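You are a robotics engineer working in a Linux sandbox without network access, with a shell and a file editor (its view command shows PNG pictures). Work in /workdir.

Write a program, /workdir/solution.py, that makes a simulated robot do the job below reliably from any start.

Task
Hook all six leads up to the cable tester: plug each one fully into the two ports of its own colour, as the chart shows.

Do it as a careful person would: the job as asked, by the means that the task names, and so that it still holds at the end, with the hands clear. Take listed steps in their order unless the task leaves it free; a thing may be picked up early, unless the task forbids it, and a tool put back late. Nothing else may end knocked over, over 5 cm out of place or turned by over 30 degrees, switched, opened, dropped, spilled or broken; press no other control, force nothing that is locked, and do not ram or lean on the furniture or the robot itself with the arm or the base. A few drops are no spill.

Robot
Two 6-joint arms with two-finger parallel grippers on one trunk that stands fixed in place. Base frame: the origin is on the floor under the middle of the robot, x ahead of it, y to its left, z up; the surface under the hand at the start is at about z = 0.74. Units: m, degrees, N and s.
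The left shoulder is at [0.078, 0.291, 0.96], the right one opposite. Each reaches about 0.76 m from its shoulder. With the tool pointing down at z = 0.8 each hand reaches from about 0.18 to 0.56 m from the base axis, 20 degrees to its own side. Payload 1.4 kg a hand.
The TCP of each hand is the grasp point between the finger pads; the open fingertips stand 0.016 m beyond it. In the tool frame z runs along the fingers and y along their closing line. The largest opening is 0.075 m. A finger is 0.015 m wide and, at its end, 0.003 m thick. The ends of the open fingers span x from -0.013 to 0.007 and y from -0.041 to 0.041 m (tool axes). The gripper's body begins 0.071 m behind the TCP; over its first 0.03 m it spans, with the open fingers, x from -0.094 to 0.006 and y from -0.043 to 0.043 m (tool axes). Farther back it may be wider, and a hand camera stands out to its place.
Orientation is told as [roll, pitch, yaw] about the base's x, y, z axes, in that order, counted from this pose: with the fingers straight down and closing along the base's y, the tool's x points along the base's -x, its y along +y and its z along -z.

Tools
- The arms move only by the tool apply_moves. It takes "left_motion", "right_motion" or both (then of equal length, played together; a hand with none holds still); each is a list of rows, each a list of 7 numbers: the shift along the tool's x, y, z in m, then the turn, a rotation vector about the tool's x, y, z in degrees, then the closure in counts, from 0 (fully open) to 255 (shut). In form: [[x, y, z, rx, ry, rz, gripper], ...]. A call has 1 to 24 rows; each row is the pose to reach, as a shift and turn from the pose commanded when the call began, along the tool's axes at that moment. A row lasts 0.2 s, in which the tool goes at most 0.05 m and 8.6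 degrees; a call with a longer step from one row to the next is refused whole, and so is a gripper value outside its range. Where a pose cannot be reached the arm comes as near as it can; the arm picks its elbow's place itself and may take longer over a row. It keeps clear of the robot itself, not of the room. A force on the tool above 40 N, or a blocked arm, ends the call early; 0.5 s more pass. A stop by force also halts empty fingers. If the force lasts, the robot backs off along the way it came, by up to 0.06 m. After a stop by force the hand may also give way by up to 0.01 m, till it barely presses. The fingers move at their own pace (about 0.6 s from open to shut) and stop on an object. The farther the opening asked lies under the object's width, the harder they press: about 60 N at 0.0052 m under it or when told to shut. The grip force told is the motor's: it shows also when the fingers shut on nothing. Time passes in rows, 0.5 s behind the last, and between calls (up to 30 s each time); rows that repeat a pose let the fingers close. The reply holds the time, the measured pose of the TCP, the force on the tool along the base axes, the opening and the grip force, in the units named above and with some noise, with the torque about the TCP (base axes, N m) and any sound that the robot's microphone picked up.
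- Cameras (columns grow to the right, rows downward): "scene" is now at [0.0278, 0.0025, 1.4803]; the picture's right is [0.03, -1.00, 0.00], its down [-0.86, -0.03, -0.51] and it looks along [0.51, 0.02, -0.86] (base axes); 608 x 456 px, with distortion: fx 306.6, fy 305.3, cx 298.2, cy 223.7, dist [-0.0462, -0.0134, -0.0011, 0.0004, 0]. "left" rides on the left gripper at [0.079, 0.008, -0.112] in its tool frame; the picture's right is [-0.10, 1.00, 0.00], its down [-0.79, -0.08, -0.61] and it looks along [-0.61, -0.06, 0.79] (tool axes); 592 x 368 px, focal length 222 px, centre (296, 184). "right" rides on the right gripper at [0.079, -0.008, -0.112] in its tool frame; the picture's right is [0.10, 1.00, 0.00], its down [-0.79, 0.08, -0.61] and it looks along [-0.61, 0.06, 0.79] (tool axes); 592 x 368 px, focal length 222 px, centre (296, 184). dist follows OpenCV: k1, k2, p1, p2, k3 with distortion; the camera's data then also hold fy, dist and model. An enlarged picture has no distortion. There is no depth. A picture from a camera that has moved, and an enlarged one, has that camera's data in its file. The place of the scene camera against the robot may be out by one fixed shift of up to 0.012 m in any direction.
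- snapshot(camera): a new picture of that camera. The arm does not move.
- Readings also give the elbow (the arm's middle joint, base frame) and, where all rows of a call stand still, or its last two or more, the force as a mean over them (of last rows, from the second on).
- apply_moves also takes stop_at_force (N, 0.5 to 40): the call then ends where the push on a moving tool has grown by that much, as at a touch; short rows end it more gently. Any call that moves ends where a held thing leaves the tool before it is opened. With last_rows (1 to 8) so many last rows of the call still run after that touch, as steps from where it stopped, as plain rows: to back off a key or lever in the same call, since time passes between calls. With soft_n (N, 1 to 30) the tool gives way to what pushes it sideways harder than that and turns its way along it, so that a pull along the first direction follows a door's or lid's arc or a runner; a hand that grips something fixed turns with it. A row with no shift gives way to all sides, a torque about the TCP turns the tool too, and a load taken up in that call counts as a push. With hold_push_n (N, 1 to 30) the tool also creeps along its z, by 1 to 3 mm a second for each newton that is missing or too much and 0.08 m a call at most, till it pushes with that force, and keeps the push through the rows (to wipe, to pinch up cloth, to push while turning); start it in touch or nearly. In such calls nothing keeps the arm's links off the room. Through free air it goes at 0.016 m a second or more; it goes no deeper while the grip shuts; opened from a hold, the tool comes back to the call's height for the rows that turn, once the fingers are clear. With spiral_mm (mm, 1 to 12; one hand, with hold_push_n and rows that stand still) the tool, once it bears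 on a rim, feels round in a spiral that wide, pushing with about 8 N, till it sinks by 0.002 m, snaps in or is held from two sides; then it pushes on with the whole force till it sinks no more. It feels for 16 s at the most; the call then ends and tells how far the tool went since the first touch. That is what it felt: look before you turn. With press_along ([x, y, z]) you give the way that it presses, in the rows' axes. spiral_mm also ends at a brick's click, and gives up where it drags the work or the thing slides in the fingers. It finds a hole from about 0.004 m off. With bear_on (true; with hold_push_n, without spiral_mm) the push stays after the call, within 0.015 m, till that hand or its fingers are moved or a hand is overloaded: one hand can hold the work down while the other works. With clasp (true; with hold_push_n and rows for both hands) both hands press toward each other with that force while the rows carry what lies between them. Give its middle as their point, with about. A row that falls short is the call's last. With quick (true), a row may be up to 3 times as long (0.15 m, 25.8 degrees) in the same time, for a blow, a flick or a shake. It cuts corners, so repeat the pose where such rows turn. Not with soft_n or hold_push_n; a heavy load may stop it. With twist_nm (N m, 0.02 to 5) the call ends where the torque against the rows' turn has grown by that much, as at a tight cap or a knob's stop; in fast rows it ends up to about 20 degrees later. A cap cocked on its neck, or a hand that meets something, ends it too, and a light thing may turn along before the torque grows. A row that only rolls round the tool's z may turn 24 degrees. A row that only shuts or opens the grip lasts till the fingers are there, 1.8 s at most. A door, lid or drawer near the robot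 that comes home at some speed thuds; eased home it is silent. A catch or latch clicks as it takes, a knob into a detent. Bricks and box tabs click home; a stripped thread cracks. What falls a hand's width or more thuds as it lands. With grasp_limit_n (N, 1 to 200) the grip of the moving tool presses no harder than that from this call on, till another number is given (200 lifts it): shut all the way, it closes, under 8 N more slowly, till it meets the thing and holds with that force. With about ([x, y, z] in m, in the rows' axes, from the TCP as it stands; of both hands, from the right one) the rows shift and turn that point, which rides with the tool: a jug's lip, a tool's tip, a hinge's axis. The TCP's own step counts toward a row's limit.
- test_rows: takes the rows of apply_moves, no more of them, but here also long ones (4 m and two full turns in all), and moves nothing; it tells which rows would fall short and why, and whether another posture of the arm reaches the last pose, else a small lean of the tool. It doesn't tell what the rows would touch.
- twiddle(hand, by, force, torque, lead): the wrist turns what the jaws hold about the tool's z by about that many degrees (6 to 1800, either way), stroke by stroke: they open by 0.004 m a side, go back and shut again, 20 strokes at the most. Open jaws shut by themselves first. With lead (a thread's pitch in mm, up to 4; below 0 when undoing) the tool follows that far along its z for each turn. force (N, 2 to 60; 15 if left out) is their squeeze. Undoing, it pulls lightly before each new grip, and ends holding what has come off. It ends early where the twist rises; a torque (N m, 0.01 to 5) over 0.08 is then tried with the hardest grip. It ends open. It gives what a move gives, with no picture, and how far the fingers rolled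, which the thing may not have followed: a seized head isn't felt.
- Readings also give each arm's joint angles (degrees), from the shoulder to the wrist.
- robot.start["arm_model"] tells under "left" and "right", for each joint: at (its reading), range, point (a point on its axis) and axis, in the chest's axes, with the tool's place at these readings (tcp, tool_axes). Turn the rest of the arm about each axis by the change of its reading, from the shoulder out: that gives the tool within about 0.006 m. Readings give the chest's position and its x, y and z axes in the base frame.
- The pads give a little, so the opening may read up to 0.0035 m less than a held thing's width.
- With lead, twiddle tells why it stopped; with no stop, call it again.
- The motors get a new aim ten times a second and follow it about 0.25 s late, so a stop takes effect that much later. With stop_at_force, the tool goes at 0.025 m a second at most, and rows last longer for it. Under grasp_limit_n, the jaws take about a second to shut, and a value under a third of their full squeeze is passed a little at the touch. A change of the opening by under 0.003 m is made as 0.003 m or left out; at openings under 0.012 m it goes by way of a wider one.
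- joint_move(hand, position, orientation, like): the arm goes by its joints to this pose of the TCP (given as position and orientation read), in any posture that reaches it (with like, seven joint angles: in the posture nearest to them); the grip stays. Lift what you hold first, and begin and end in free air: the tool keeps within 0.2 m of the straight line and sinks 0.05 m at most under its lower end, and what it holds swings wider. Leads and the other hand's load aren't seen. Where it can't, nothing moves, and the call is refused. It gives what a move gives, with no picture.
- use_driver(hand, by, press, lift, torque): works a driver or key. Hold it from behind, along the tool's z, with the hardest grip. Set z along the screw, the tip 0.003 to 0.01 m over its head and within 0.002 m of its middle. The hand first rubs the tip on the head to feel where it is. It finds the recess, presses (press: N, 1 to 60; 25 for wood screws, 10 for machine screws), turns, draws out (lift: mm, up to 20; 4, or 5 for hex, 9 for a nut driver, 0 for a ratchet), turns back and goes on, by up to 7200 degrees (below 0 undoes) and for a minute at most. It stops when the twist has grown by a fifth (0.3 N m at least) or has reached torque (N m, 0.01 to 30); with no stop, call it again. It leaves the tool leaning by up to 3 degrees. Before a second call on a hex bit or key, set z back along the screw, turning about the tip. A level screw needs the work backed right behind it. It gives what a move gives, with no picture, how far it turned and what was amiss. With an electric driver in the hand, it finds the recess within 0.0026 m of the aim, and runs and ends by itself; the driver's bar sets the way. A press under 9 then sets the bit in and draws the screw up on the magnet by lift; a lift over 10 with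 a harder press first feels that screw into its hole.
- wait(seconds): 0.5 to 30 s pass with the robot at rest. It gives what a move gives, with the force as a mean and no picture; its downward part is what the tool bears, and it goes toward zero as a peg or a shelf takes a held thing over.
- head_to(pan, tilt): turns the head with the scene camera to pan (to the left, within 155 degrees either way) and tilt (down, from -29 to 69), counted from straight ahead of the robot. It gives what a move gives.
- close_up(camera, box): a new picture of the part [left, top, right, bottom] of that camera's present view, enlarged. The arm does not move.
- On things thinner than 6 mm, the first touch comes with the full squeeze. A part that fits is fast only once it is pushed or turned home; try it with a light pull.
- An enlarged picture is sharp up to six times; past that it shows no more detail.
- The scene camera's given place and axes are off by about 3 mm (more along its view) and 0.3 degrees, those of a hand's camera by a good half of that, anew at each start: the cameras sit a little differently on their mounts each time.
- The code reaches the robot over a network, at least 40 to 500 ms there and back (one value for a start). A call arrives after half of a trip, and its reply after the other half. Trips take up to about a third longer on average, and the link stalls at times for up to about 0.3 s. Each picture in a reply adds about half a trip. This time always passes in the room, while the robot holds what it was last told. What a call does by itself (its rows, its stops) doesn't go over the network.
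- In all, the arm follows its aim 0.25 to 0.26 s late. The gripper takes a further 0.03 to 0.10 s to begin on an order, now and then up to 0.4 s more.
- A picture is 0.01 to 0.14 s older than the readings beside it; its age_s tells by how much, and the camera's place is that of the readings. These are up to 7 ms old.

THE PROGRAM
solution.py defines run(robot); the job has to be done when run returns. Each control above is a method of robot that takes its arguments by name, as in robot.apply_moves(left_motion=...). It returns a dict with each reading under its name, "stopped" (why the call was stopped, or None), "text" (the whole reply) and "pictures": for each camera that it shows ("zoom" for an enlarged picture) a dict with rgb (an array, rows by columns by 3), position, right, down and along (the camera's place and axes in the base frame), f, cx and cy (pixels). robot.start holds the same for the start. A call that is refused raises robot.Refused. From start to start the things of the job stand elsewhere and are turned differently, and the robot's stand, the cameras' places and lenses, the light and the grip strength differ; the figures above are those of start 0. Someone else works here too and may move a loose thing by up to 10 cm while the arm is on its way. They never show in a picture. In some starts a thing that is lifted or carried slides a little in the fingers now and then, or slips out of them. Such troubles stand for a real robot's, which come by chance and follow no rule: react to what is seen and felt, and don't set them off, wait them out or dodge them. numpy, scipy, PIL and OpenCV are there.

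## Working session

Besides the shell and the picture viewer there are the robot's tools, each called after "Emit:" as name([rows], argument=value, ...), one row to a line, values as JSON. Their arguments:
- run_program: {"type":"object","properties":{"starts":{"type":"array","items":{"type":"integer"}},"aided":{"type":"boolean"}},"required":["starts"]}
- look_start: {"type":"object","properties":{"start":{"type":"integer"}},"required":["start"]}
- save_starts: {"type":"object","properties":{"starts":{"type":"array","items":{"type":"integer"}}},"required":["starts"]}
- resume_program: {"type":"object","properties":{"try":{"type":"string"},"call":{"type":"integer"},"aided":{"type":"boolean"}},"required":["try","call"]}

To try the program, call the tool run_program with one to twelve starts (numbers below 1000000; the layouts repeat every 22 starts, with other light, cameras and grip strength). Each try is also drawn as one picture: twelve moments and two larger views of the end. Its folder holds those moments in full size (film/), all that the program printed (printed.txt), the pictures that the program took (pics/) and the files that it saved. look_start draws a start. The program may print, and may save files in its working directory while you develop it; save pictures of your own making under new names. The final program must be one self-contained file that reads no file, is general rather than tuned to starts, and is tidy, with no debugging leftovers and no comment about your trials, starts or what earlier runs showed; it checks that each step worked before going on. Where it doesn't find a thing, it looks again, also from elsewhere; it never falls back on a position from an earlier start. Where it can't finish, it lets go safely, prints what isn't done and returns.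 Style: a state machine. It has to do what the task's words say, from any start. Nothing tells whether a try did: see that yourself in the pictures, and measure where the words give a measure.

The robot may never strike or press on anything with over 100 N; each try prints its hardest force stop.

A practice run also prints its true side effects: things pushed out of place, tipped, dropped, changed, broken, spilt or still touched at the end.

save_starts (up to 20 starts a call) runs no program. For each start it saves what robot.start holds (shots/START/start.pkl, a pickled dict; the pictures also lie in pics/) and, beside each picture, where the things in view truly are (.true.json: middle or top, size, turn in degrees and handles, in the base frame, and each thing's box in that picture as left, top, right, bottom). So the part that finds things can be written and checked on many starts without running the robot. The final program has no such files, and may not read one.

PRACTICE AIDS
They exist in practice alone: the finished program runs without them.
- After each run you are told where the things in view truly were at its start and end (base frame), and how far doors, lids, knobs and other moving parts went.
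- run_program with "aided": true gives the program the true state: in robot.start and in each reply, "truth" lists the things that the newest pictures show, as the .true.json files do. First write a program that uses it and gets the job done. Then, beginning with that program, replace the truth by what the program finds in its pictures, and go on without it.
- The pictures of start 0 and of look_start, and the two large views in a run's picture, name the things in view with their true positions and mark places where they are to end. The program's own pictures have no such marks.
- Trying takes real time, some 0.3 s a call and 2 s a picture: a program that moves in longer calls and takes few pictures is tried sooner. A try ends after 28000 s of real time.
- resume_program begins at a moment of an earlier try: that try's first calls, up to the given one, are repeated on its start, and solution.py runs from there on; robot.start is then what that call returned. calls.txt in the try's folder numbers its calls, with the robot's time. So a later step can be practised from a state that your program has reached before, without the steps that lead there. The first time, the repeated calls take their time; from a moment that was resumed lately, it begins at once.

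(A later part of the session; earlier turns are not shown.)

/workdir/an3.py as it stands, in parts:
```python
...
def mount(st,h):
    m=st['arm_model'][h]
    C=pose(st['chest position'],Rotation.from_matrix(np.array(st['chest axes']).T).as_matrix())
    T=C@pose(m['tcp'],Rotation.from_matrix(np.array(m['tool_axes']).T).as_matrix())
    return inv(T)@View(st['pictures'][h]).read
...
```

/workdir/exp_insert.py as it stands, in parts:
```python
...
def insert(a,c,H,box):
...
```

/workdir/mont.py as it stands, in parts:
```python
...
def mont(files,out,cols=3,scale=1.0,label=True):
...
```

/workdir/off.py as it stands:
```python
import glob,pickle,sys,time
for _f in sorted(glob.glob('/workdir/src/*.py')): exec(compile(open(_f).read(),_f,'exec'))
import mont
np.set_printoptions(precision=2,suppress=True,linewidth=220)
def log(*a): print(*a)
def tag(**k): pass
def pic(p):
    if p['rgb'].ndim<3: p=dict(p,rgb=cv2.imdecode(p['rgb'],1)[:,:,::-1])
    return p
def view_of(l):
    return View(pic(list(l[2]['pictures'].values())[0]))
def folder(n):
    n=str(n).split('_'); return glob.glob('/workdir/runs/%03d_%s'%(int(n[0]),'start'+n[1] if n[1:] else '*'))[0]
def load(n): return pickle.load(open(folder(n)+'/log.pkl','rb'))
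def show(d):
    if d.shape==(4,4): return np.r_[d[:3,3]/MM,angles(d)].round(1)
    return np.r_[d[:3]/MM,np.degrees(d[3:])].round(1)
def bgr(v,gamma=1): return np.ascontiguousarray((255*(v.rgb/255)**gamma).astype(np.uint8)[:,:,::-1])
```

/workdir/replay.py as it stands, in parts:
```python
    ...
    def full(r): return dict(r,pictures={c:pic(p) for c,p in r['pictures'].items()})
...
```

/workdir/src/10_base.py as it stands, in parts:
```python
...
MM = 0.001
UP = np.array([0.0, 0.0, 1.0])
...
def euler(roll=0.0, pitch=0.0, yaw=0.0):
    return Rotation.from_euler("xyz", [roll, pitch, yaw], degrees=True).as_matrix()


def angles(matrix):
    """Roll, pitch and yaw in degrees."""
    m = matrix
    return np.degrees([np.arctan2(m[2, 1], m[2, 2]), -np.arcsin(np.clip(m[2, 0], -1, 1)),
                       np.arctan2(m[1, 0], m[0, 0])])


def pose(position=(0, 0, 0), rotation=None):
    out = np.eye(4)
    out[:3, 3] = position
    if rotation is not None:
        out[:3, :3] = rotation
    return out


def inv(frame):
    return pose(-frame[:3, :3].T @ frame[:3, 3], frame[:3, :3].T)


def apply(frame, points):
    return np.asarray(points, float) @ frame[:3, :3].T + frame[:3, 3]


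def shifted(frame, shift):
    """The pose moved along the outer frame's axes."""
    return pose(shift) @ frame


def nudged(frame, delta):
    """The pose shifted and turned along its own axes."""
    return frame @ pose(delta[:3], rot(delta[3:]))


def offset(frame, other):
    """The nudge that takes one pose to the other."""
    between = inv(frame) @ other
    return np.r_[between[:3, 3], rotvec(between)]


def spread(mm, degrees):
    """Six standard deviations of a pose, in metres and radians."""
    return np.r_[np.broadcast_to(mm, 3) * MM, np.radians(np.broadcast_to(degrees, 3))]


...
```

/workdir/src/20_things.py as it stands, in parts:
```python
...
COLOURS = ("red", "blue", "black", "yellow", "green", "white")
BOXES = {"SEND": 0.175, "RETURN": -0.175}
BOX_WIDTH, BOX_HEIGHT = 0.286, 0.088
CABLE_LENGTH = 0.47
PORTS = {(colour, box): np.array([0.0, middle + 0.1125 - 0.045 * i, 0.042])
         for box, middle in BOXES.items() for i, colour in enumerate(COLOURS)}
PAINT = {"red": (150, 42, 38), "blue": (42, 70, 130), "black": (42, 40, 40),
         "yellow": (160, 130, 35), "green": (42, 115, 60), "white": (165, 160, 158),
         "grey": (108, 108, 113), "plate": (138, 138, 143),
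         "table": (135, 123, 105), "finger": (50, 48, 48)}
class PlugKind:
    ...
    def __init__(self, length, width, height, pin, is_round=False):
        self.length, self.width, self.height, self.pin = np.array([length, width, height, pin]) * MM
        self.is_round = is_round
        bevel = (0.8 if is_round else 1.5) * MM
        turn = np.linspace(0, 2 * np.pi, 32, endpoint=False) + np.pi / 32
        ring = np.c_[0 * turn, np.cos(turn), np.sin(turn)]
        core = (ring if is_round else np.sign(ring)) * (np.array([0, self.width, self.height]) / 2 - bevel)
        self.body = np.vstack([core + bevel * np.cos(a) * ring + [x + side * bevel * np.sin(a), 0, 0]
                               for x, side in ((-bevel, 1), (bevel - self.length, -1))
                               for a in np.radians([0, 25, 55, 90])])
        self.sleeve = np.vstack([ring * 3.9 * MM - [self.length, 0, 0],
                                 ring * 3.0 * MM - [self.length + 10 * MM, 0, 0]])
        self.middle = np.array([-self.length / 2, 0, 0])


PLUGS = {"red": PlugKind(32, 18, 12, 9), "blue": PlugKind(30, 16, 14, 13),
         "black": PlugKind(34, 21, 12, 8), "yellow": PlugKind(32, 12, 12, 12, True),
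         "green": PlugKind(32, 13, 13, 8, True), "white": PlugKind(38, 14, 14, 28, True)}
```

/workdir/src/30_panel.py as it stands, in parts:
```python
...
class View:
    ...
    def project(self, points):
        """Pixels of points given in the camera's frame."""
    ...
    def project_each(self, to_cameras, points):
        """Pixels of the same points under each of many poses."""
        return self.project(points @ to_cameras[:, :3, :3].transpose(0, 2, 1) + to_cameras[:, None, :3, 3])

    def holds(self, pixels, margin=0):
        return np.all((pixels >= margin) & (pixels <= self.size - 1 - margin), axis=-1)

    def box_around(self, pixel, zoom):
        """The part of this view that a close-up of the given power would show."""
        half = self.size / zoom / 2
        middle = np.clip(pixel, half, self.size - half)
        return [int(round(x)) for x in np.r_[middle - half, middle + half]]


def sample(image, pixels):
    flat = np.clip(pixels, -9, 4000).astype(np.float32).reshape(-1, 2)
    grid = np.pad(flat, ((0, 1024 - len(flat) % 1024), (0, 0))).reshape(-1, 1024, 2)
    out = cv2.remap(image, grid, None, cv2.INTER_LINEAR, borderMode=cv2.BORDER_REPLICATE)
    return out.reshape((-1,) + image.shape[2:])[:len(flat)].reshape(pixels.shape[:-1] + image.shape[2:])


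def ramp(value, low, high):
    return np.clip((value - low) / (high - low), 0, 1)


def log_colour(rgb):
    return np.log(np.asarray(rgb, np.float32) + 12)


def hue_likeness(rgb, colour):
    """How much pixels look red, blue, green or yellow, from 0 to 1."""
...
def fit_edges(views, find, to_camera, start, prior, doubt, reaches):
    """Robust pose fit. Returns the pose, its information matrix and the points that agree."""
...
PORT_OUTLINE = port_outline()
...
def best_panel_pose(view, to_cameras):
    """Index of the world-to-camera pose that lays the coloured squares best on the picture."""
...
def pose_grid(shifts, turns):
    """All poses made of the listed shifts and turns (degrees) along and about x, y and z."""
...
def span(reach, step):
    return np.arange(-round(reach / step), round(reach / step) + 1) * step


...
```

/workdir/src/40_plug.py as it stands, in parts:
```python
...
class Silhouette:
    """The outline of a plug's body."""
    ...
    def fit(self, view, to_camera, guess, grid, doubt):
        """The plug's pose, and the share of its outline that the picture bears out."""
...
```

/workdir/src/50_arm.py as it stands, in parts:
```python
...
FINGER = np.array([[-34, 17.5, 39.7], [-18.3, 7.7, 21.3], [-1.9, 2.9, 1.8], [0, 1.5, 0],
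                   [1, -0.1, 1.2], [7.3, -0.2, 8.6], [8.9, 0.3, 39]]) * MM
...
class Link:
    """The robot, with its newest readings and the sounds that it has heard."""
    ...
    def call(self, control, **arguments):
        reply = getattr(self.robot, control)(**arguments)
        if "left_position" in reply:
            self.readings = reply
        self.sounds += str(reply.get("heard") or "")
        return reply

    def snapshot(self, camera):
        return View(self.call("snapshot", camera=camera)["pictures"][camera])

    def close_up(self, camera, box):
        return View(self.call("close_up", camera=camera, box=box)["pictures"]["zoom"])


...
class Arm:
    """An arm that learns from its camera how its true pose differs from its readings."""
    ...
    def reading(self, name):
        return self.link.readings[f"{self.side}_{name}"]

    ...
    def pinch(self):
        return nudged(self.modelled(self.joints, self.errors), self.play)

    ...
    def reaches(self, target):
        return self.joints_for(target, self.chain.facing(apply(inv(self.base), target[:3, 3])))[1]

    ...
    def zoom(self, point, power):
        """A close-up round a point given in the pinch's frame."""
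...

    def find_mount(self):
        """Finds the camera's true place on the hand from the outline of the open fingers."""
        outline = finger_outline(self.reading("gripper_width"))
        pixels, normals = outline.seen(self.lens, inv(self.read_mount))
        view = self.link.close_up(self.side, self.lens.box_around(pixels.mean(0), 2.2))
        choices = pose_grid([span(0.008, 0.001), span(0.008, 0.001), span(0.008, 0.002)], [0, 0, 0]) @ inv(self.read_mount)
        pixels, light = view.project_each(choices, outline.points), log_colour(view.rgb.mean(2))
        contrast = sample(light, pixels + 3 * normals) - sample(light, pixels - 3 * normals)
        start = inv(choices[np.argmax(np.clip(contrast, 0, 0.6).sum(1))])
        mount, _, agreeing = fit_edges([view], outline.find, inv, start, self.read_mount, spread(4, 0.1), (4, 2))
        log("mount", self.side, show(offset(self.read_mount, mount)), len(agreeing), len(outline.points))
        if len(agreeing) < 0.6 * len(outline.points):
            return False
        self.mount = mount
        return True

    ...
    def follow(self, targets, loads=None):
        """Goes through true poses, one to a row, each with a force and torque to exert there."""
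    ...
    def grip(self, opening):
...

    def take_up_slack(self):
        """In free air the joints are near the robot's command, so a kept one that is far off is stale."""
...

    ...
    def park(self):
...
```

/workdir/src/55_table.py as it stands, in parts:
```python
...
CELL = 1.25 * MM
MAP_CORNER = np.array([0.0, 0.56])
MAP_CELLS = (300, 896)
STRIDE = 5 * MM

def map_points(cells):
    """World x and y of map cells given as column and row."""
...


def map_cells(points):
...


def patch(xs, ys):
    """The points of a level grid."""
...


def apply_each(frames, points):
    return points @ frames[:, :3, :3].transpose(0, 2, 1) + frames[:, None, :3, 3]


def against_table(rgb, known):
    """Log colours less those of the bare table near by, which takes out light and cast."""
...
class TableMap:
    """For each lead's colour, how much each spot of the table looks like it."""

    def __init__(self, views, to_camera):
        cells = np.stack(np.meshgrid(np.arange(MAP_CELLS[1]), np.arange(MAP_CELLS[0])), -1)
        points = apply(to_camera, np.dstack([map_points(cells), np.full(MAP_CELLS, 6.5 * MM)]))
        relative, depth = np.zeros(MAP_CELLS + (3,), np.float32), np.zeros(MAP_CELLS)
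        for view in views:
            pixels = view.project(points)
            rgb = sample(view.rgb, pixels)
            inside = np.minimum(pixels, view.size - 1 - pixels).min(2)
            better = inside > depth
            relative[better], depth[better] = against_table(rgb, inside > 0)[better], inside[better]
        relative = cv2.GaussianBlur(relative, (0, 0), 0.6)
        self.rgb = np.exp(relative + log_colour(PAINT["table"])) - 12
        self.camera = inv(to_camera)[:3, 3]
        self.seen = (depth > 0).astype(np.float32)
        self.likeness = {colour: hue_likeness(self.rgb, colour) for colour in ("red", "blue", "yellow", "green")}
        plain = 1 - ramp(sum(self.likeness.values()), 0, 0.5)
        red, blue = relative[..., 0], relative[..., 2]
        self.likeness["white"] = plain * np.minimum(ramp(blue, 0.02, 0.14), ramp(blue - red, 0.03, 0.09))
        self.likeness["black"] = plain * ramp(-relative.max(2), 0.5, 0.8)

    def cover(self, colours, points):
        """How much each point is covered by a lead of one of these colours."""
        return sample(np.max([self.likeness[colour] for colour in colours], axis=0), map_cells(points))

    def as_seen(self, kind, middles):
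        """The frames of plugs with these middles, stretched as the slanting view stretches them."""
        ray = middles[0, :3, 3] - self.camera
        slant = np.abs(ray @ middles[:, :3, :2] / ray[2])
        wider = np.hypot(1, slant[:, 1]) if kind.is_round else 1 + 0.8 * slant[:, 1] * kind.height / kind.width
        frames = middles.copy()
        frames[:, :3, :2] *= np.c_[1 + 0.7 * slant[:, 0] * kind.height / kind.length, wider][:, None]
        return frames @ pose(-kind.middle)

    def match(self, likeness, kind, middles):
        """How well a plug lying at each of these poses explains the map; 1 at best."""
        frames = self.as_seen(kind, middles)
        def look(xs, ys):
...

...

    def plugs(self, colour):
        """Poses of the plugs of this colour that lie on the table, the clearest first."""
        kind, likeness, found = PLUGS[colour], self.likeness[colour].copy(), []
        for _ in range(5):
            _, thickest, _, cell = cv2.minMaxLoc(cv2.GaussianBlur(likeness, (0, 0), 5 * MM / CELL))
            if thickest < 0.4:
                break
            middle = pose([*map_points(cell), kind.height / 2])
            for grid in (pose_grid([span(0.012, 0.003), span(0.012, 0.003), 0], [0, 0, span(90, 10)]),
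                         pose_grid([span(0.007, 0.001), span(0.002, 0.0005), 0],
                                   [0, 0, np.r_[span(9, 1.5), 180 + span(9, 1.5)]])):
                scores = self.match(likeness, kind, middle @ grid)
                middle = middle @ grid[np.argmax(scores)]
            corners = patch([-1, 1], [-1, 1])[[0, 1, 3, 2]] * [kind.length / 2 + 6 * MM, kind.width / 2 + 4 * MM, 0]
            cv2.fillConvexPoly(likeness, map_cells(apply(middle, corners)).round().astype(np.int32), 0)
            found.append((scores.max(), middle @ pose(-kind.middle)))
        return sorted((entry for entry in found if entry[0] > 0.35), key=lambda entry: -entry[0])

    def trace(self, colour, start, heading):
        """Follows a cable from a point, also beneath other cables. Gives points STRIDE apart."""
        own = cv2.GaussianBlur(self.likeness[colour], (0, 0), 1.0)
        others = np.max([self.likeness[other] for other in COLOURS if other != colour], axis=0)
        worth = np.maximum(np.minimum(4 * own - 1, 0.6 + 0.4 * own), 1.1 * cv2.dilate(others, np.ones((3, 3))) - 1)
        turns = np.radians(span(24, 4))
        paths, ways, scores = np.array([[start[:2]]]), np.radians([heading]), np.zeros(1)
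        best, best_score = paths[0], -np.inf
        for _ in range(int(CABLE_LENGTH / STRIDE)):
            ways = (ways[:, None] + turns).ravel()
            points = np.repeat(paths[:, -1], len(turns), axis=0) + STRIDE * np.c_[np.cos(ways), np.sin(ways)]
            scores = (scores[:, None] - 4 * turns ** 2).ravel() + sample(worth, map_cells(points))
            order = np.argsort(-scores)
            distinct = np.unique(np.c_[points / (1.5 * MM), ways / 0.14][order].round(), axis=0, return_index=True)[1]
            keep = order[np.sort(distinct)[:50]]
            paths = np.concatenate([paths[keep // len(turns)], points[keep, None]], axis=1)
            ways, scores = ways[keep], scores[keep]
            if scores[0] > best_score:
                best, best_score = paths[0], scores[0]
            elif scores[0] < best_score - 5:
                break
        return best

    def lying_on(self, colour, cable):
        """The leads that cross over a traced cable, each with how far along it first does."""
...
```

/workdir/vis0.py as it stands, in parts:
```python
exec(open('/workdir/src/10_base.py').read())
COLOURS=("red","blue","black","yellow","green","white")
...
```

```bash
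cd /workdir && python3 - <<'E'
s=open('src/10_base.py').read()
s=s.replace('''def pose(position''','''def heading(frame):
    return float(np.degrees(np.arctan2(frame[1, 0], frame[0, 0])))


def pose(position''')
s=s.replace('''def inv(frame):''','''def level(place, height, yaw):
    """The level pose with this heading at a height over a place."""
    return pose([place[0], place[1], height], euler(yaw=yaw))


def at_height(frame, height):
    return shifted(frame, [0, 0, height - frame[2, 3]])


def inv(frame):''')
s=s.replace('''def shifted(frame''','''def apply_each(frames, points):
    return points @ frames[:, :3, :3].transpose(0, 2, 1) + frames[:, None, :3, 3]


def shifted(frame''')
open('src/10_base.py','w').write(s)

s=open('src/30_panel.py').read()
s=s.replace("self.project(points @ to_cameras[:, :3, :3].transpose(0, 2, 1) + to_cameras[:, None, :3, 3])","self.project(apply_each(to_cameras, points))")
open('src/30_panel.py','w').write(s)

s=open('src/20_things.py').read()
s=s.replace("BOX_WIDTH, BOX_HEIGHT = 0.286, 0.088","BOX_WIDTH, BOX_HEIGHT, BOX_DEPTH = 0.286, 0.088, 0.1\nPORT_HEIGHT = 0.042")
s=s.replace("0.045 * i, 0.042]","0.045 * i, PORT_HEIGHT]")
s=s.replace('''        self.middle = np.array([-self.length / 2, 0, 0])
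''','''        self.middle = np.array([-self.length / 2, 0, 0])
        self.tail = np.array([-self.length - 10 * MM, 0, 0])
''')
s=s.rstrip()+'''


def other_box(box):
    return next(name for name in BOXES if name != box)


def box_block(box):
    """The lowest and the highest corner of a box."""
    return np.array([[0, BOXES[box] - BOX_WIDTH / 2, 0], [BOX_DEPTH, BOXES[box] + BOX_WIDTH / 2, BOX_HEIGHT]])


def plug_block(colour, box):
    """The lowest and the highest corner of a plug that sits in its port."""
    kind = PLUGS[colour]
    half = np.array([0, kind.width, kind.height]) / 2
    return PORTS[colour, box] + np.array([kind.tail - half, half])


def corners(block):
    return np.stack(np.meshgrid(*block.T), -1).reshape(-1, 3)


'''
open('src/20_things.py','w').write(s)

s=open('src/55_table.py').read()
s=s.replace('''MAP_CORNER = np.array([0.0, 0.56])
MAP_CELLS = (300, 896)
''','''MAP_CORNER = np.array([0.1, 0.58])
MAP_CELLS = (384, 928)
MAP_HEIGHT = 6.5 * MM
''')
s=s.replace('''def apply_each(frames, points):
    return points @ frames[:, :3, :3].transpose(0, 2, 1) + frames[:, None, :3, 3]


''','')
a=s.index('    def __init__(self, views, to_camera):'); b=s.index('    def cover(')
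s=s[:a]+'''    def __init__(self, views, to_camera):
        self.camera = inv(to_camera)[:3, 3]
        cells = np.stack(np.meshgrid(np.arange(MAP_CELLS[1]), np.arange(MAP_CELLS[0])), -1)
        points = apply(to_camera, np.dstack([map_points(cells), np.full(MAP_CELLS, MAP_HEIGHT)]))
        table = np.ones(MAP_CELLS, np.float32)
        for block in [box_block(box) for box in BOXES] + [np.array([[0.04, -0.1, 0], [0.2, 0.1, 0.1]])]:
            self.blank(table, corners(block + np.array([[-3], [3]]) * MM))
        relative, depth = np.zeros(MAP_CELLS + (3,), np.float32), np.zeros(MAP_CELLS)
        for view in views:
            pixels = view.project(points)
            margin = np.minimum(pixels, view.size - 1 - pixels).min(2) * table
            better = margin > depth
            if better.any():
                relative[better] = against_table(sample(view.rgb, pixels), margin > 0)[better]
                depth[better] = margin[better]
        relative = cv2.GaussianBlur(relative, (0, 0), 0.6)
        rgb = np.exp(relative + log_colour(PAINT["table"])) - 12
        self.rgb = rgb  # DEV
        self.likeness = {colour: hue_likeness(rgb, colour) for colour in ("red", "blue", "yellow", "green")}
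        plain = 1 - ramp(sum(self.likeness.values()), 0, 0.5)
        red, blue = relative[..., 0], relative[..., 2]
        self.likeness["white"] = plain * np.minimum(ramp(blue, 0.02, 0.14), ramp(blue - red, 0.03, 0.09))
        self.likeness["black"] = plain * ramp(-relative.max(2), 0.5, 0.8)

    def along_sight(self, points, height):
        """The points moved along the camera's rays to another height."""
        rays = points - self.camera
        return self.camera + rays * ((height - self.camera[2]) / rays[..., 2])[..., None]

    def blank(self, layer, points):
        """Clears the part of a map layer that a convex thing with these corners hides."""
        cells = map_cells(self.along_sight(points, MAP_HEIGHT)).round().astype(np.int32)
        cv2.fillConvexPoly(layer, cv2.convexHull(cells), 0)

'''+s[b:]
s=s.replace('''    def plugs(self, colour):
        """Poses of the plugs of this colour that lie on the table, the clearest first."""
        kind, likeness, found = PLUGS[colour], self.likeness[colour].copy(), []
''','''    def plugs(self, colour, seated_in):
        """Scores and poses of the plugs of this colour that lie on the table, the clearest first."""
        kind, likeness, found = PLUGS[colour], self.likeness[colour].copy(), []
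        for box in seated_in:
            self.blank(likeness, corners(plug_block(colour, box)))
''')
s=s.replace('''            corners = patch([-1, 1], [-1, 1])[[0, 1, 3, 2]] * [kind.length / 2 + 6 * MM, kind.width / 2 + 4 * MM, 0]
            cv2.fillConvexPoly(likeness, map_cells(apply(middle, corners)).round().astype(np.int32), 0)
''','''            extent = [kind.length / 2 + 6 * MM, kind.width / 2 + 4 * MM, 0]
            self.blank(likeness, apply(middle, patch([-1, 1], [-1, 1]) * extent))
''')
s=s.replace("def trace(self, colour, start, heading):","def trace(self, colour, start, bearing):").replace("np.radians([heading])","np.radians([bearing])")
open('src/55_table.py','w').write(s)
E
cat > src/60_head.py <<'E'
class Head:
    """The scene camera, tied to the world frame by the ports that it sees."""

    def __init__(self, link):
        self.link = link
        self.view = None
        self.base = None

    def find_tester(self, pan, tilt):
        self.link.call("head_to", pan=pan, tilt=tilt)
        view = self.link.snapshot("scene")
        guess = pose([0.55, 0.0, TABLE_HEIGHT])
        for grid in (pose_grid([span(0.2, 0.01), span(0.36, 0.012), 0], [0, 0, span(12, 4)]),
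                     pose_grid([span(0.024, 0.003), span(0.015, 0.003), 0], [0, 0, span(5, 0.5)])):
            guess = (guess @ grid)[best_panel_pose(view, inv(view.read) @ guess @ grid)]
        to_camera = inv(view.read) @ guess
        zooms = [self.link.close_up("scene", view.box_around(view.project(apply(to_camera, [0, y, 0.045])), 4.2))
                 for y in BOXES.values()]
        tester, _, agreeing = fit_edges(zooms, PORT_OUTLINE.find, lambda p: inv(view.read) @ p, guess, guess,
                                        spread(15, [0.4, 0.3, 3]), (12, 7, 4, 2))
        log("tester", show(tester), len(agreeing))
        tag(base=inv(tester))
        if min((agreeing[:, 1] > 0).sum(), (agreeing[:, 1] < 0).sum()) < 120:
            return False
        self.view, self.base = view, inv(tester)
        return True

    def survey(self, wide=False):
        """Maps the table before the ports from close-ups, or if wide all of it that the map holds."""
        to_camera = inv(self.base @ self.view.read)
        spots = patch([-0.06, -0.26], [-0.42, -0.14, 0.14, 0.42]) if wide else patch([-0.15], [-0.3, 0, 0.3])
        views = [self.link.close_up("scene", self.view.box_around(pixel, self.view.size[0] / self.view.focal[0] * 1.5))
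                 for pixel in self.view.project(apply(to_camera, spots))]
        tag(to_camera=to_camera, views=len(views))
        return TableMap(views, to_camera)


E
cat > src/70_plan.py <<'E'
# --------------------------------------------------------------------------
# Choosing the next move
# --------------------------------------------------------------------------

GRASP_BACK, GRASP_HEIGHT = 19 * MM, 1.5 * MM    # the pinch behind a body's front and over the table
GRASP_ROOM = 16 * MM                            # how much wider than a thing the fingers open
SLACK_SPAN = 0.33                               # how far a loose plug is laid from its mate at most
HALF_LEAD = int(CABLE_LENGTH / STRIDE / 2) + 2
# The bow that a hooked-up lead makes, from a port: x, and y toward its other port.
BOW = np.array([[0, 0], [-46, 0], [-68, 7], [-90, 26], [-120, 62], [-150, 105], [-200, 175]]) * MM


def along_line(points, stride):
    """Points at even strides along a polyline."""
    run = np.r_[0, np.cumsum(np.linalg.norm(np.diff(points, axis=0), axis=1))]
    return np.stack([np.interp(np.arange(0, run[-1] + stride, stride), run, column) for column in points.T], 1)


def hanging(count):
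    """The heights along a cable that comes out of a seated plug."""
    return np.interp(np.arange(count) * STRIDE, [0, 0.05, 0.2], [PORT_HEIGHT, 0.038, MAP_HEIGHT])


def grasp_of(plug):
    return level(apply(plug, [-GRASP_BACK, 0, 0]), GRASP_HEIGHT, heading(plug))


def hand_points(opening):
    """Points on the fingers, under the gripper's body and under the camera, in the pinch's frame."""
    finger = np.vstack([np.array([[-55, 22, 67]]) * MM, FINGER, np.array([[12, 8, 90], [0, 1.5, 0]]) * MM])
    finger = along_line(finger, 6 * MM) + [0, opening / 2, 0]
    body = patch(np.linspace(-0.055, 0.021, 6), np.linspace(-0.043, 0.043, 9))
    body[:, 2] = 0.114 + 0.85 * body[:, 0]
    camera = patch([-0.15, -0.135, -0.12], [-0.02, -0.007, 0.007, 0.02]) + [0, 0, 0.035]
    return np.vstack([finger, finger * [1, -1, 1], body, camera])


def hindrance(grasps, opening, nose, points):
    """From 0 to 1, how nearly things with these points get between the fingers or lie over the nose."""
    local = (np.vstack([points, [9, 9, 9]]) - grasps[:, None, :3, 3]) @ grasps[:, :3, :3]
    x, aside = local[..., 0], np.maximum(np.abs(local[..., 1]) - opening / 2, 0)
    caught = 1 - ramp(np.hypot(x, 1.5 * aside), 3 * MM, 16 * MM)
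    overhead = (local[..., 2] > 12 * MM) & (x > 0) & (x < nose) & (aside == 0)
    return np.maximum(caught, 0.4 * overhead).max(1)


class End:
    """A loose end of a lead: the box it belongs in, its plug's pose if seen, and its cable from there."""

    def __init__(self, colour, box, plug, cable):
        self.colour, self.box, self.plug, self.cable = colour, box, plug, cable[:HALF_LEAD]
        self.name, self.kind, self.port = (colour, box), PLUGS[colour], PORTS[colour, box]
        self.outward = np.sign(BOXES[box])
        self.opening, self.nose = self.kind.width + GRASP_ROOM, GRASP_BACK + self.kind.pin
        self.grasp = None if plug is None else grasp_of(plug)
        self.place = cable[0] if plug is None else self.grasp[:2, 3]
        self.points = np.c_[self.cable, np.full(len(self.cable), 3 * MM)]
        if plug is not None:
            body = patch(np.linspace(-self.kind.length, 4 * MM, 8), np.array([-0.4, 0.4]) * self.kind.width)
            self.points = np.vstack([self.points, apply(plug, body)])

    @property
    def distance(self):
        return abs(self.place[1] - self.port[1])

    def room_inside(self, places):
        """How far places lie from the mate's port toward this end's own."""
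        return (places[..., 1] - PORTS[self.colour, other_box(self.box)][1]) * self.outward

    def hindrance(self, grasps, points):
        return hindrance(grasps, self.opening, self.nose, points)


class Move:
    """An arm takes an end by its plug or cable and brings it to a spot, or with no spot to its port."""

    def __init__(self, end, arm, grasp, spot=None, by_cable=False):
        self.end, self.arm, self.grasp, self.spot, self.by_cable = end, arm, grasp, spot, by_cable


class Layout:
    """The loose ends and everything in their way, as one survey of the table shows them."""

    def __init__(self, table, seated):
        self.table, self.seated = table, seated
        self.ends, self.strands = {}, {}
        self.blocks = np.array([box_block(box) for box in BOXES] + [plug_block(*name) for name in seated])
        for colour in COLOURS:
            self.read_lead(colour)
        self.strands.update({name: end.points for name, end in self.ends.items()})

    def read_lead(self, colour):
        table, tail = self.table, PLUGS[colour].tail
        filled = [box for box in BOXES if (colour, box) in self.seated]
        empty = [box for box in BOXES if box not in filled]
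        plugs = [plug for _, plug in table.plugs(colour, filled)[:len(empty)]] if empty else []
        cables = [table.trace(colour, apply(plug, tail), heading(plug) + 180) for plug in plugs]
        for box in filled:
            port = PORTS[colour, box]
            cables.append(table.trace(colour, table.along_sight(port + tail, MAP_HEIGHT), 180))
            near = cables[-1][:HALF_LEAD]
            strand = table.along_sight(np.c_[near, np.full(len(near), MAP_HEIGHT)], hanging(len(near)))
            self.strands[colour, box] = np.vstack([np.linspace(port, port + tail, 9), strand])
        if len(cables) == 1 and len(cables[0]) > HALF_LEAD:
            cables.insert(len(plugs), cables[0][::-1])
            plugs.append(None)
        if len(plugs) == 2:
            # The plug from which the cable runs anticlockwise goes to the left box, which leaves no loop.
            ring = np.vstack([cables[0][:HALF_LEAD], cables[1][:HALF_LEAD][::-1]])
            if cv2.contourArea(ring.astype(np.float32), oriented=True) < 0:
                empty.reverse()
        for box, plug, cable in zip(empty, plugs, cables):
            self.ends[colour, box] = End(colour, box, plug, cable)

    def others(self, end):
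        return np.vstack([np.zeros((0, 3))] + [points for name, points in self.strands.items() if name != end.name])

    def clearance(self, pinch, opening):
        """The hand's distance from the boxes and from the seated plugs."""
        points = apply(pinch, hand_points(opening))[:, None]
        return np.linalg.norm(points - np.clip(points, self.blocks[:, 0], self.blocks[:, 1]), axis=2).min()

    def covered_by(self, end):
        """How many loose plugs would lie under this end's plug and cable once it is seated."""
        finishing = (end.colour, other_box(end.box)) in self.seated
        lines = ([PORTS[end.colour, box][:2] + BOW * [1, -np.sign(middle)] for box, middle in BOXES.items()]
                 if finishing else [np.vstack([end.port[:2] + BOW[:2], end.cable[-1]])])
        points = np.vstack([along_line(line, STRIDE) for line in lines])
        points = np.c_[points, np.full(len(points), PORT_HEIGHT)]
        return sum(other.hindrance(other.grasp[None], points)[0] for other in self.ends.values()
                   if other.colour != end.colour and other.plug is not None)

    def burden(self, end):
        """How many unfinished leads lie on this end's cable."""
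        unfinished = {colour for colour, _ in self.ends}
        return len(unfinished & set(self.table.lying_on(end.colour, end.cable)))


class Planner:
    """Picks the move that gets on with the job and least disturbs the leads that are still loose."""

    def __init__(self, layout, arms, failures):
        self.layout, self.arms, self.failures = layout, arms, failures

    def best_move(self):
        ranked = sorted(((self.cost(end), end) for end in self.layout.ends.values()), key=lambda entry: entry[0])
        log("  ranks", " ".join("%s-%s %.1f" % (e.colour[:3], e.box[0], c) for c, e in ranked))
        return next(filter(None, (self.move_for(end) for _, end in ranked)), None)

    def mate(self, end):
        return self.layout.ends.get((end.colour, other_box(end.box)))

    def must_make_way(self, end):
        """Whether this end lies where its mate, which is nearer its port, would have to cross it."""
        mate = self.mate(end)
        return mate is not None and mate.distance < end.distance and end.room_inside(end.place) < 0.028

    def is_next(self, end):
        mate = self.mate(end)
        if mate is None or self.must_make_way(end):
            return True
        return end.distance <= mate.distance and not self.must_make_way(mate)

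    def arms_for(self, *targets):
        """The arms that reach all these poses, first the one on whose side the last lies."""
        arms = [arm for arm in self.arms if all(arm.reaches(target) for target in targets)]
        return sorted(arms, key=lambda arm: -arm.outward * (targets[-1][1, 3] - arm.base[1, 3]))

    def is_free(self, end):
        if end.plug is None or self.failures[end.name] % 3 == 2:
            return False
        return (end.hindrance(end.grasp[None], self.layout.others(end))[0] < 0.8
                and self.layout.clearance(end.grasp, end.opening) > 3 * MM and bool(self.arms_for(end.grasp)))

    def plugging_arms(self, end, grasp):
        home = pose(end.port - [GRASP_BACK - 8 * MM, 0, 5 * MM])
        return self.arms_for(grasp, home)

    def cost(self, end):
        cost = 0.7 * self.failures[end.name] + end.distance + abs(end.place[1]) + (0 if self.is_next(end) else 6)
        if not self.is_free(end):
            return cost + 2.5
        cost += 0.5 * end.hindrance(end.grasp[None], self.layout.others(end))[0]
        way = end.distance
        if self.must_make_way(end) or not self.plugging_arms(end, end.grasp):
            way = max(abs(end.place[1]) - 0.03, 0)
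            cost += 0.3 + 9 * way
        else:
            cost += self.layout.covered_by(end)
        return cost + 3 * way * self.layout.burden(end)

    def move_for(self, end):
        if not self.is_free(end):
            return self.tug(end)
        arms = [] if self.must_make_way(end) else self.plugging_arms(end, end.grasp)
        return Move(end, arms[0], end.grasp) if arms else self.shift(end, self.arms_for(end.grasp), end.place)

    def shift(self, end, arms, near):
        """Lays a plug on a free spot from which one arm can take it to its port."""
        spots = pose_grid([np.arange(-0.26, -0.055, 0.015), span(0.3, 0.012), GRASP_HEIGHT],
                          [0, 0, end.outward * np.array([0, 20, 40])])
        places, mate, others = spots[:, :2, 3], self.mate(end), self.layout.others(end)
        anchor = PORTS[end.colour, other_box(end.box)][:2] if mate is None else mate.place
        usable = ((end.room_inside(places) > 0.045) & (np.linalg.norm(places - anchor, axis=1) < SLACK_SPAN)
                  & (places[:, 0] + end.nose < -0.012))
        spots, places = spots[usable], places[usable]
        costs = 4 * np.linalg.norm(places - near, axis=1)
        for ahead, weight in ((0, 2), (0.015, 1), (-0.015, 1), (-0.04, 0.4)):
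            costs += weight * hindrance(spots @ pose([ahead, 0, 0]), end.opening + 8 * MM, end.nose, others)
        for _ in range(min(40, len(spots))):
            spot = spots[np.argmin(costs)]
            if self.layout.clearance(spot, end.opening) > 6 * MM:
                able = [arm for arm in arms if arm.reaches(spot)]
                if able and self.plugging_arms(end, shifted(spot, [0, -0.03 * end.outward, 0])):
                    return Move(end, able[0], end.grasp, spot)
                costs += (np.abs(places[:, 1] - spot[1, 3]) < 0.015) * 0.7
            costs += (np.linalg.norm(places - spot[:2, 3], axis=1) < 0.02) * 9
        return None

    def tug(self, end):
        """Draws a plug that the fingers cannot get at into the open by its cable."""
        others, choices = self.layout.others(end), []
        for index in range(2, len(end.cable) - 6, 2):
            way = end.cable[index - 2] - end.cable[index + 2]
            grasp = level(end.cable[index], 0.0, np.degrees(np.arctan2(way[1], way[0])))
            if self.layout.clearance(grasp, GRASP_ROOM) < 5 * MM:
                continue
            for turn in (-60, -30, 0, 30, 60):
                lengths = np.arange(11) * 0.01
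                shifts = np.array([pose(-length * euler(yaw=heading(grasp) + turn)[:, 0]) for length in lengths])
                blocked = hindrance(shifts @ grasp, GRASP_ROOM, 0, others)
                costs = 2 * blocked[0] + np.maximum.accumulate(blocked) + index * STRIDE * (2 + abs(turn) / 10)
                if end.plug is not None:
                    costs += 1.5 * hindrance(shifts @ end.grasp, end.opening + 0.015, end.nose, others)
                costs += 3 * np.abs(lengths - 0.05)
                choices += [(cost, grasp, shift @ grasp) for cost, shift in zip(costs[3:], shifts[3:])]
        for _, grasp, spot in sorted(choices, key=lambda choice: choice[0])[:150]:
            arms = self.layout.clearance(spot, GRASP_ROOM) > 5 * MM and self.arms_for(grasp, spot)
            if arms:
                return Move(end, arms[0], grasp, spot, by_cable=True)
        return None


E
cat > src/80_job.py <<'E'
# --------------------------------------------------------------------------
# The job, as a state machine: each state does one step, checks it and
# returns the next state.
# --------------------------------------------------------------------------

HEAD_POSES = ((0, 58), (14, 54), (-14, 54), (0, 45), (30, 50), (-30, 50))
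SAFE_HEIGHT = 0.07          # a pinch this high clears the seated plugs and their cables
HOVER = 0.025
GAP, HIGH = 4 * MM, 0.7 * MM    # the pin's tip is lined up this far before and over the port's middle
BACKDROPS = {"white": "green", "black": "yellow"}
TABLE_SEARCH = pose_grid([span(0.015, 0.003), span(0.011, 0.0012), 0], [0, 0, span(16, 4)])
HAND_SEARCH = pose_grid([span(0.01, 0.002), 0, span(0.005, 0.001)], [0, span(21, 3), 0])
MOVE_LIMIT, FAILURE_LIMIT = 70, 9


class Job:
    def __init__(self, robot):
        self.link = Link(robot)
        self.head = Head(self.link)
        self.arms = [Arm(self.link, side) for side in ("left", "right")]
        self.seated = set()
        self.failures = dict.fromkeys(PORTS, 0)
        self.moves_made = self.fruitless_looks = self.entries = 0
        self.layout = self.move = self.arm = self.end = None
        self.held = None            # the plug's pose in the pinch's frame
        self.bias = np.zeros(3)     # what the hand has to aim off to arrive
        self.depth = 0.0            # how far the pin is in its port

    def run(self):
        state = self.set_up
        while state:
            state = state()

    # -- Getting ready

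    def set_up(self):
        for arm in self.arms:
            arm.park()
        if not any(self.head.find_tester(*aim) for aim in HEAD_POSES):
            return self.give_up
        return self.survey if all(self.calibrate(arm) for arm in self.arms) else self.give_up

    def calibrate(self, arm):
        """Finds the camera's place on the hand, then the hand's true pose from two looks at the ports."""
        arm.base, out = self.head.base, arm.outward
        for y in (0.42, 0.36, 0.24, 0.12):
            arm.move(pose([-0.2, y * out, 0.12], euler(pitch=35)), pace=0.04)
            if arm.find_mount():
                break
        good_looks = 0
        for x, y, z, pitch, yaw in ((-0.15, 0.25, 0.1, 10, -10), (-0.1, 0.12, 0.07, 0, 0),
                                    (-0.12, 0.18, 0.08, 5, 0), (-0.1, 0.22, 0.07, 0, 0)):
            arm.move(pose([x, y * out, z], euler(0, pitch, yaw * out)))
            good_looks += arm.look() is not None
            if good_looks == 2:
                break
        arm.move(at_height(arm.pinch, 0.15))
        arm.park()
        return good_looks == 2

    # -- Choosing

    def survey(self):
        self.layout = Layout(self.head.survey(wide=self.fruitless_looks > 0), set(self.seated))
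        tag(seated=self.seated, failures=self.failures, errors=[a.errors.copy() for a in self.arms])
        if len(self.seated) == len(PORTS):
            return self.finish
        return self.plan if self.moves_made < MOVE_LIMIT else self.give_up

    def plan(self):
        self.move = Planner(self.layout, self.arms, self.failures).best_move()
        if self.move is None:
            return self.look_again
        self.arm, self.end = self.move.arm, self.move.end
        tag(move=(self.end.name, self.arm.side, self.move.grasp, self.move.spot, self.move.by_cable))
        log("=====", self.moves_made, *self.end.name, self.arm.side, "TUG" if self.move.by_cable else "PLUG" if self.move.spot is None else "SHIFT", show(self.move.grasp)[[0, 1, 5]], "" if self.move.spot is None else show(self.move.spot)[[0, 1, 5]])
        self.moves_made += 1
        self.fruitless_looks = self.entries = 0
        return self.approach if self.failures[self.end.name] < FAILURE_LIMIT else self.give_up

    def look_again(self):
        log("LOOK AGAIN")
        while self.fruitless_looks < 3:
            self.fruitless_looks += 1
            if self.head.find_tester(*HEAD_POSES[self.fruitless_looks % 3]):
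                return self.survey
        return self.give_up

    def failed(self, state):
        self.failures[self.end.name] += 1
        log("FAILED in", __import__("sys")._getframe(1).f_code.co_name)
        return state

    # -- Taking hold

    def approach(self):
        arm, grasp = self.arm, self.move.grasp
        arm.opening = GRASP_ROOM if self.move.by_cable else self.end.opening
        if not arm.move(at_height(grasp, 0.14), at_height(grasp, SAFE_HEIGHT), pace=0.04):
            return self.failed(self.clear)
        arm.look()
        if not arm.move(at_height(grasp, HOVER), pace=0.02):
            return self.failed(self.clear)
        arm.look()
        return self.take_cable if self.move.by_cable else self.take_plug

    def take_plug(self):
        arm, end = self.arm, self.end
        view = arm.zoom(apply(inv(arm.pinch) @ end.plug, end.kind.middle), 3.5)
        plug, share = Silhouette(end.colour).fit(view, inv(arm.camera), end.plug, TABLE_SEARCH,
                                                 spread([6, 6, 1.5], [1, 2, 10]))
        log("  sight", show(offset(end.plug, plug)), share)
        if share < 0.45:
            return self.failed(self.clear)
        grasp = at_height(grasp_of(plug), apply(plug, [-GRASP_BACK, 0, 0])[2] - end.kind.height / 2 + GRASP_HEIGHT)
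        arm.move(at_height(grasp, 0.018), grasp, pace=0.008)
        arm.grip(0)
        held = inv(arm.pinch) @ plug
        self.held = pose([held[0, 3], 0, held[2, 3]], euler(pitch=angles(held)[1]))
        log("  shut", show(offset(grasp, arm.pinch)), arm.reading("gripper_width") / MM - end.kind.width / MM)
        if not self.holding():
            return self.failed(self.let_go)
        return self.carry if self.move.spot is None else self.lay_down

    def holding(self):
        return -3.5 * MM < self.arm.reading("gripper_width") - self.end.kind.width < 0.5 * MM

    def take_cable(self):
        arm = self.arm
        arm.move(at_height(self.move.grasp, -MM), pace=0.008)
        arm.grip(0)
        log("  cable", show(offset(self.move.grasp, arm.pinch)), arm.reading("gripper_width") / MM)
        arm.zoom([0, 0, 0.005], 2.5)  # DEV
        if not 0.5 * MM < arm.reading("gripper_width") < 8 * MM:
            return self.failed(self.let_go)
        arm.move(at_height(self.move.grasp, 5 * MM), at_height(self.move.spot, 5 * MM), pace=0.012)
        self.failures[self.end.name] += 1
        return self.let_go

    # -- Carrying

    def bring_to(self, target):
        """Lifts the held plug over the other leads, the higher the longer its way, and down to a pose."""
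        start = self.arm.pinch
        back = start @ pose([-0.012, 0, 0])
        way = offset(back, target)
        height = SAFE_HEIGHT + 0.2 * np.linalg.norm((target - back)[:2, 3])
        over = [at_height(nudged(back, way * share), height) for share in (0.2, 0.7)]
        return self.arm.move(at_height(back, start[2, 3] + 0.01), at_height(back, SAFE_HEIGHT), *over,
                             at_height(target, SAFE_HEIGHT), target, pace=0.025)

    def lay_down(self):
        arrived = self.bring_to(at_height(self.move.spot, GRASP_HEIGHT + MM))
        return self.let_go if arrived and self.holding() else self.failed(self.let_go)

    def put_back(self):
        """Lays the plug down near its port, to be taken anew."""
        move = Planner(self.layout, self.arms, self.failures).shift(self.end, [self.arm], self.arm.pinch[:2, 3])
        self.move.spot = self.move.grasp if move is None else move.spot
        log("  put back", show(self.move.spot))
        return self.lay_down

    def pinch_for(self, depth, high=0.0):
        """The pinch's pose at which the pin is this deep in its port."""
        return pose(self.end.port + [depth - self.end.kind.pin, 0, high]) @ inv(self.held)

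    def gauging_pose(self):
        """A pose in which the held plug stands out well from what the camera sees behind it."""
        if self.end.colour not in BACKDROPS:
            return self.pinch_for(-0.015)
        sight = self.held[:3, 3] + 0.3 * self.end.kind.height * UP - self.arm.mount[:3, 3]
        band = PORTS[BACKDROPS[self.end.colour], self.end.box] + 0.018 * UP
        return pose(band - sight * (1 + 0.045 / sight[0]) - self.arm.mount[:3, 3])

    def carry(self):
        arrived = self.bring_to(self.gauging_pose())
        if not self.holding():
            return self.failed(self.let_go)
        return self.gauge if arrived else self.failed(self.put_back)

    # -- Plugging in

    def gauge(self):
        """Measures how the plug sits in the fingers, and whether it can go home like that."""
        arm = self.arm
        arm.look()
        view = arm.zoom(apply(self.held, self.end.kind.middle), 5)
        held, share = Silhouette(self.end.colour).fit(view, inv(arm.mount), self.held, HAND_SEARCH,
                                                      spread([3, 0.5, 3], [1, 8, 1]))
        log("  gauge", show(held), "change", show(offset(self.held, held))[[0, 2, 4]], share)
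        if share < 0.35:
            return self.failed(self.put_back)
        self.held = held
        home = self.pinch_for(self.end.kind.pin)
        log("  clearance", self.layout.clearance(home, self.end.kind.width) / MM)
        if self.layout.clearance(home, self.end.kind.width) < 3 * MM or not arm.reaches(home):
            return self.failed(self.put_back)
        return self.line_up

    def tip(self, pinch):
        """Where the pin's tip is, from the middle of its port."""
        return apply(pinch @ self.held, [self.end.kind.pin, 0, 0]) - self.end.port

    def line_up(self):
        arm = self.arm
        self.bias = np.zeros(3)
        before = self.pinch_for(-0.015)
        way_in = [at_height(before, arm.pinch[2, 3]), before] if self.end.colour in BACKDROPS else []
        for attempt in range(6):
            arm.move(*way_in, shifted(self.pinch_for(-GAP, HIGH), self.bias), pace=0.012 if way_in else 0.006)
            way_in = []
            seen = arm.look() is not None
            miss = self.tip(arm.pinch) - [-GAP, 0, HIGH]
            log("    miss", miss / MM)
            if not self.holding():
                return self.failed(self.let_go)
            if seen and np.linalg.norm(miss[1:]) < (1.2 + 0.15 * attempt) * MM:
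                return self.feed
            self.bias -= 0.6 * miss * (attempt > 0)
        return self.withdraw

    def press(self, steps):
        """Goes through depths and forces along the pin, then looks where its tip has got to."""
        axis, front = self.held[:3, 0], self.held[:3, 3]
        targets = [shifted(self.pinch_for(depth, HIGH * (depth < 2 * MM)), self.bias) for depth, _ in steps]
        self.arm.follow(targets, [force * np.r_[axis, np.cross(front, axis)] for _, force in steps])
        seen = self.arm.look(learn=False)
        tip = self.tip(self.arm.pinch if seen is None else seen)
        log("    press to %.1f f %.0f" % (steps[-1][0] / MM, max(f for _, f in steps)), "tip", tip / MM, self.arm.reading("force"))
        self.depth = tip[0]
        return np.linalg.norm(tip[1:])

    def feed(self):
        """Eases the pin in by short steps, pressing harder only while it is on the port's axis."""
        self.link.sounds = ""
        force, goal = 3.0, max(self.end.kind.pin - 7 * MM, 3 * MM)
        aside = self.press([(-1.5 * MM, 0), (0, 0), (1.5 * MM, 0), (3 * MM, 0.5), (4 * MM, 1.5), (4 * MM, force)])
        for _ in range(12):
            if "snap" in self.link.sounds or self.depth > goal and aside < 3.5 * MM:
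                return self.press_home
            if aside > (2.2 * MM if self.depth < 1.5 * MM else 3.5 * MM) or force > 14:
                break
            before = self.depth
            ahead = min(before + 5 * MM, self.end.kind.pin)
            aside = self.press([((before + ahead) / 2, force), (ahead, force + 2), (ahead, force + 2)])
            force += 3.5 * (self.depth < before + 2.5 * MM)
        return self.withdraw

    def press_home(self):
        """Pushes harder each time till the plug snaps in. The wrist is relieved within each call."""
        home = self.end.kind.pin
        for top in (20, 28, 34, 34):
            if "snap" in self.link.sounds:
                break
            self.press([(home - MM, force) for force in np.linspace(8, top, 4)]
                       + [(home, top * share) for share in (1, 1, 0.66, 0.33, 0.05)])
        self.arm.zoom([0, 0, 0.005], 4)  # DEV
        if "snap" not in self.link.sounds:
            return self.withdraw
        self.seated.add(self.end.name)
        return self.let_go

    def withdraw(self):
        """Draws the pin out again, for another try or to lay the plug down."""
        log("WITHDRAW")
        self.arm.zoom([0, 0, 0.005], 4)  # DEV
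        for force in (4, 8, 12, 12, 14, 14, 24, 14, 14):
            if self.depth < 1.5 * MM:
                break
            self.press([(self.depth - 2 * MM, -force / 2), (self.depth - 5 * MM, -force),
                        (self.depth - 6 * MM, -force), (self.depth - 6 * MM, -2)])
        self.arm.move(self.pinch_for(-0.015), pace=0.008)
        self.arm.take_up_slack()
        self.depth = 0.0
        self.entries += 1
        if not self.holding():
            return self.failed(self.let_go)
        if self.entries >= 4:
            return self.failed(self.put_back)
        target = self.gauging_pose()
        self.arm.move(at_height(self.arm.pinch, target[2, 3]), target)
        return self.gauge

    # -- Leaving

    def let_go(self):
        arm = self.arm
        arm.move(arm.pinch)
        arm.grip(max(arm.reading("gripper_width") + 9 * MM, 14 * MM))
        return self.clear

    def clear(self):
        arm = self.arm
        start = arm.pinch
        arm.move(at_height(start @ pose([-4 * MM, 0, 0]), start[2, 3] + 0.05),
                 at_height(shifted(start, [-0.03, 0, 0]), 0.17), pace=0.025)
        arm.park()
        return self.survey

    def finish(self):
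        log("FINISHED")
        self.head.find_tester(0, 58)  # DEV
        return None

    def give_up(self):
        log("GIVE UP")
        self.head.find_tester(0, 58)  # DEV
        missing = [f"{colour} {box}" for colour, box in PORTS if (colour, box) not in self.seated]
        print("Not plugged in:", ", ".join(missing))
        return None


def run(robot):
    Job(robot).run()
E
sed -i 's/^CABLE_LENGTH = 0.47/CABLE_LENGTH = 0.47\nTABLE_HEIGHT = 0.74/' src/20_things.py
cat > draw.py <<'E'
from off import *
COL=dict(zip(COLOURS,[(0,0,255),(255,80,0),(255,0,255),(0,255,255),(0,255,0),(255,255,255)]))
def poly(im,p,c,closed=False,w=1): cv2.polylines(im,[(map_cells(p)*16).astype(np.int32)],closed,c,w,cv2.LINE_AA,4)
def draw(lay,move=None,txt='',strands=True):
    M=lay.table; im=np.clip(M.rgb[:,:,::-1]*1.25,0,255).astype(np.uint8).copy()
    for n,p in PORTS.items(): cv2.circle(im,tuple(map_cells(p+[.012,0,0]).astype(int)),6,COL[n[0]] if n[0]!='black' else (0,0,0),-1 if n in lay.seated else 1)
    if strands:
        for n,pts in lay.strands.items():
            for p in map_cells(pts)[::2]: cv2.circle(im,tuple(p.astype(int)),1,(255,0,255) if n in lay.seated else (255,255,0),-1)
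    for n,e in lay.ends.items():
        cv2.putText(im,n[1][0],tuple(map_cells(e.place+[.035,.005]).astype(int)),0,.5,COL[n[0]],1)
    if move:
        for G,c in ((move[2],(0,0,255)),(move[3],(0,160,0))):
            if G is not None: poly(im,apply(G,[[0,.015,0],[0,-.015,0],[0,0,0],[.015,0,0]]),c,w=2)
        txt+=' %s %s %s'%(move[0][0],move[0][1][0],move[1])
    cv2.putText(im,txt,(110,55),0,.7,(0,0,0),2)
    return im[30:345,90:-90]
def arms_of(L,base):
    st=dict(L[0][2]); st['pictures']={c:pic(p) for c,p in st['pictures'].items()}
    class R: start=st
    link=Link(R); arms=[Arm(link,s) for s in ('left','right')]
    for a in arms: a.base=base
    return arms
E
cat > t10.py <<'E'
from draw import *
ims=[]
for s in (0,3,5,7,8,10):
    L=load(f'9_{s}'); base=L[7][3]['base']; views=[view_of(l) for l in L[7:10]]
    t=time.time(); lay=Layout(TableMap(views,inv(base@views[0].read)),set()); t1=time.time()
    P=Planner(lay,arms_of(L,base),dict.fromkeys(PORTS,0)); m=P.best_move(); t2=time.time()
    m=P.move_for(lay.ends['yellow','RETURN']) if s in (0,10) else P.tug(lay.ends['red','SEND']) if s in (3,8) else P.move_for(lay.ends['white','RETURN'])
    print(s,t1-t,t2-t1,time.time()-t2)
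    ims.append(draw(lay,(m.end.name,m.arm.side,m.grasp,m.spot),str(s)))
mont.mont(ims,'v/a.png',2,1)
E
python3 t10.py
```

```text
  ranks whi-S 0.1 red-R 0.1 blu-S 0.2 gre-R 0.2 yel-R 3.2 bla-S 4.0 gre-S 7.4 bla-R 7.5 yel-S 7.5 whi-R 7.7 blu-R 7.8 red-S 8.3
0 0.887305736541748 0.2527339458465576 0.059031009674072266
  ranks whi-S 0.1 gre-R 0.7 red-S 0.8 blu-S 1.4 yel-R 3.6 bla-S 3.8 red-R 6.1 gre-S 6.4 yel-S 7.4 bla-R 7.5 whi-R 7.7 blu-R 7.9
3 0.8898868560791016 0.23184609413146973 0.053732872009277344
  ranks blu-S 0.2 gre-R 0.2 red-S 0.9 whi-R 0.9 bla-S 3.7 yel-R 3.7 red-R 6.1 whi-S 6.2 bla-R 7.4 yel-S 8.0 gre-S 8.2 blu-R 8.4
5 0.8457555770874023 0.23295235633850098 0.07238459587097168
  ranks red-R 0.1 blu-S 0.2 gre-R 0.2 whi-R 0.7 yel-R 3.2 bla-S 4.2 whi-S 6.1 bla-R 6.5 blu-R 7.3 red-S 7.3 yel-S 7.9 gre-S 8.2
7 0.8990421295166016 0.25686192512512207 0.08510422706604004
  ranks red-R 0.1 gre-R 0.2 blu-S 0.4 whi-R 0.8 yel-R 3.3 bla-S 4.2 whi-S 6.2 red-S 7.3 gre-S 7.5 bla-R 7.7 yel-S 7.9 blu-R 8.2
8 0.8684463500976562 0.2591564655303955 0.04212784767150879
  ranks whi-S 0.1 red-R 0.2 blu-S 0.2 gre-R 0.5 yel-R 3.8 bla-S 3.9 red-S 6.7 blu-R 7.9 bla-R 8.0 yel-S 8.0 whi-R 8.1 gre-S 8.3
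10 0.9125649929046631 0.26482343673706055 0.04607653617858887
```

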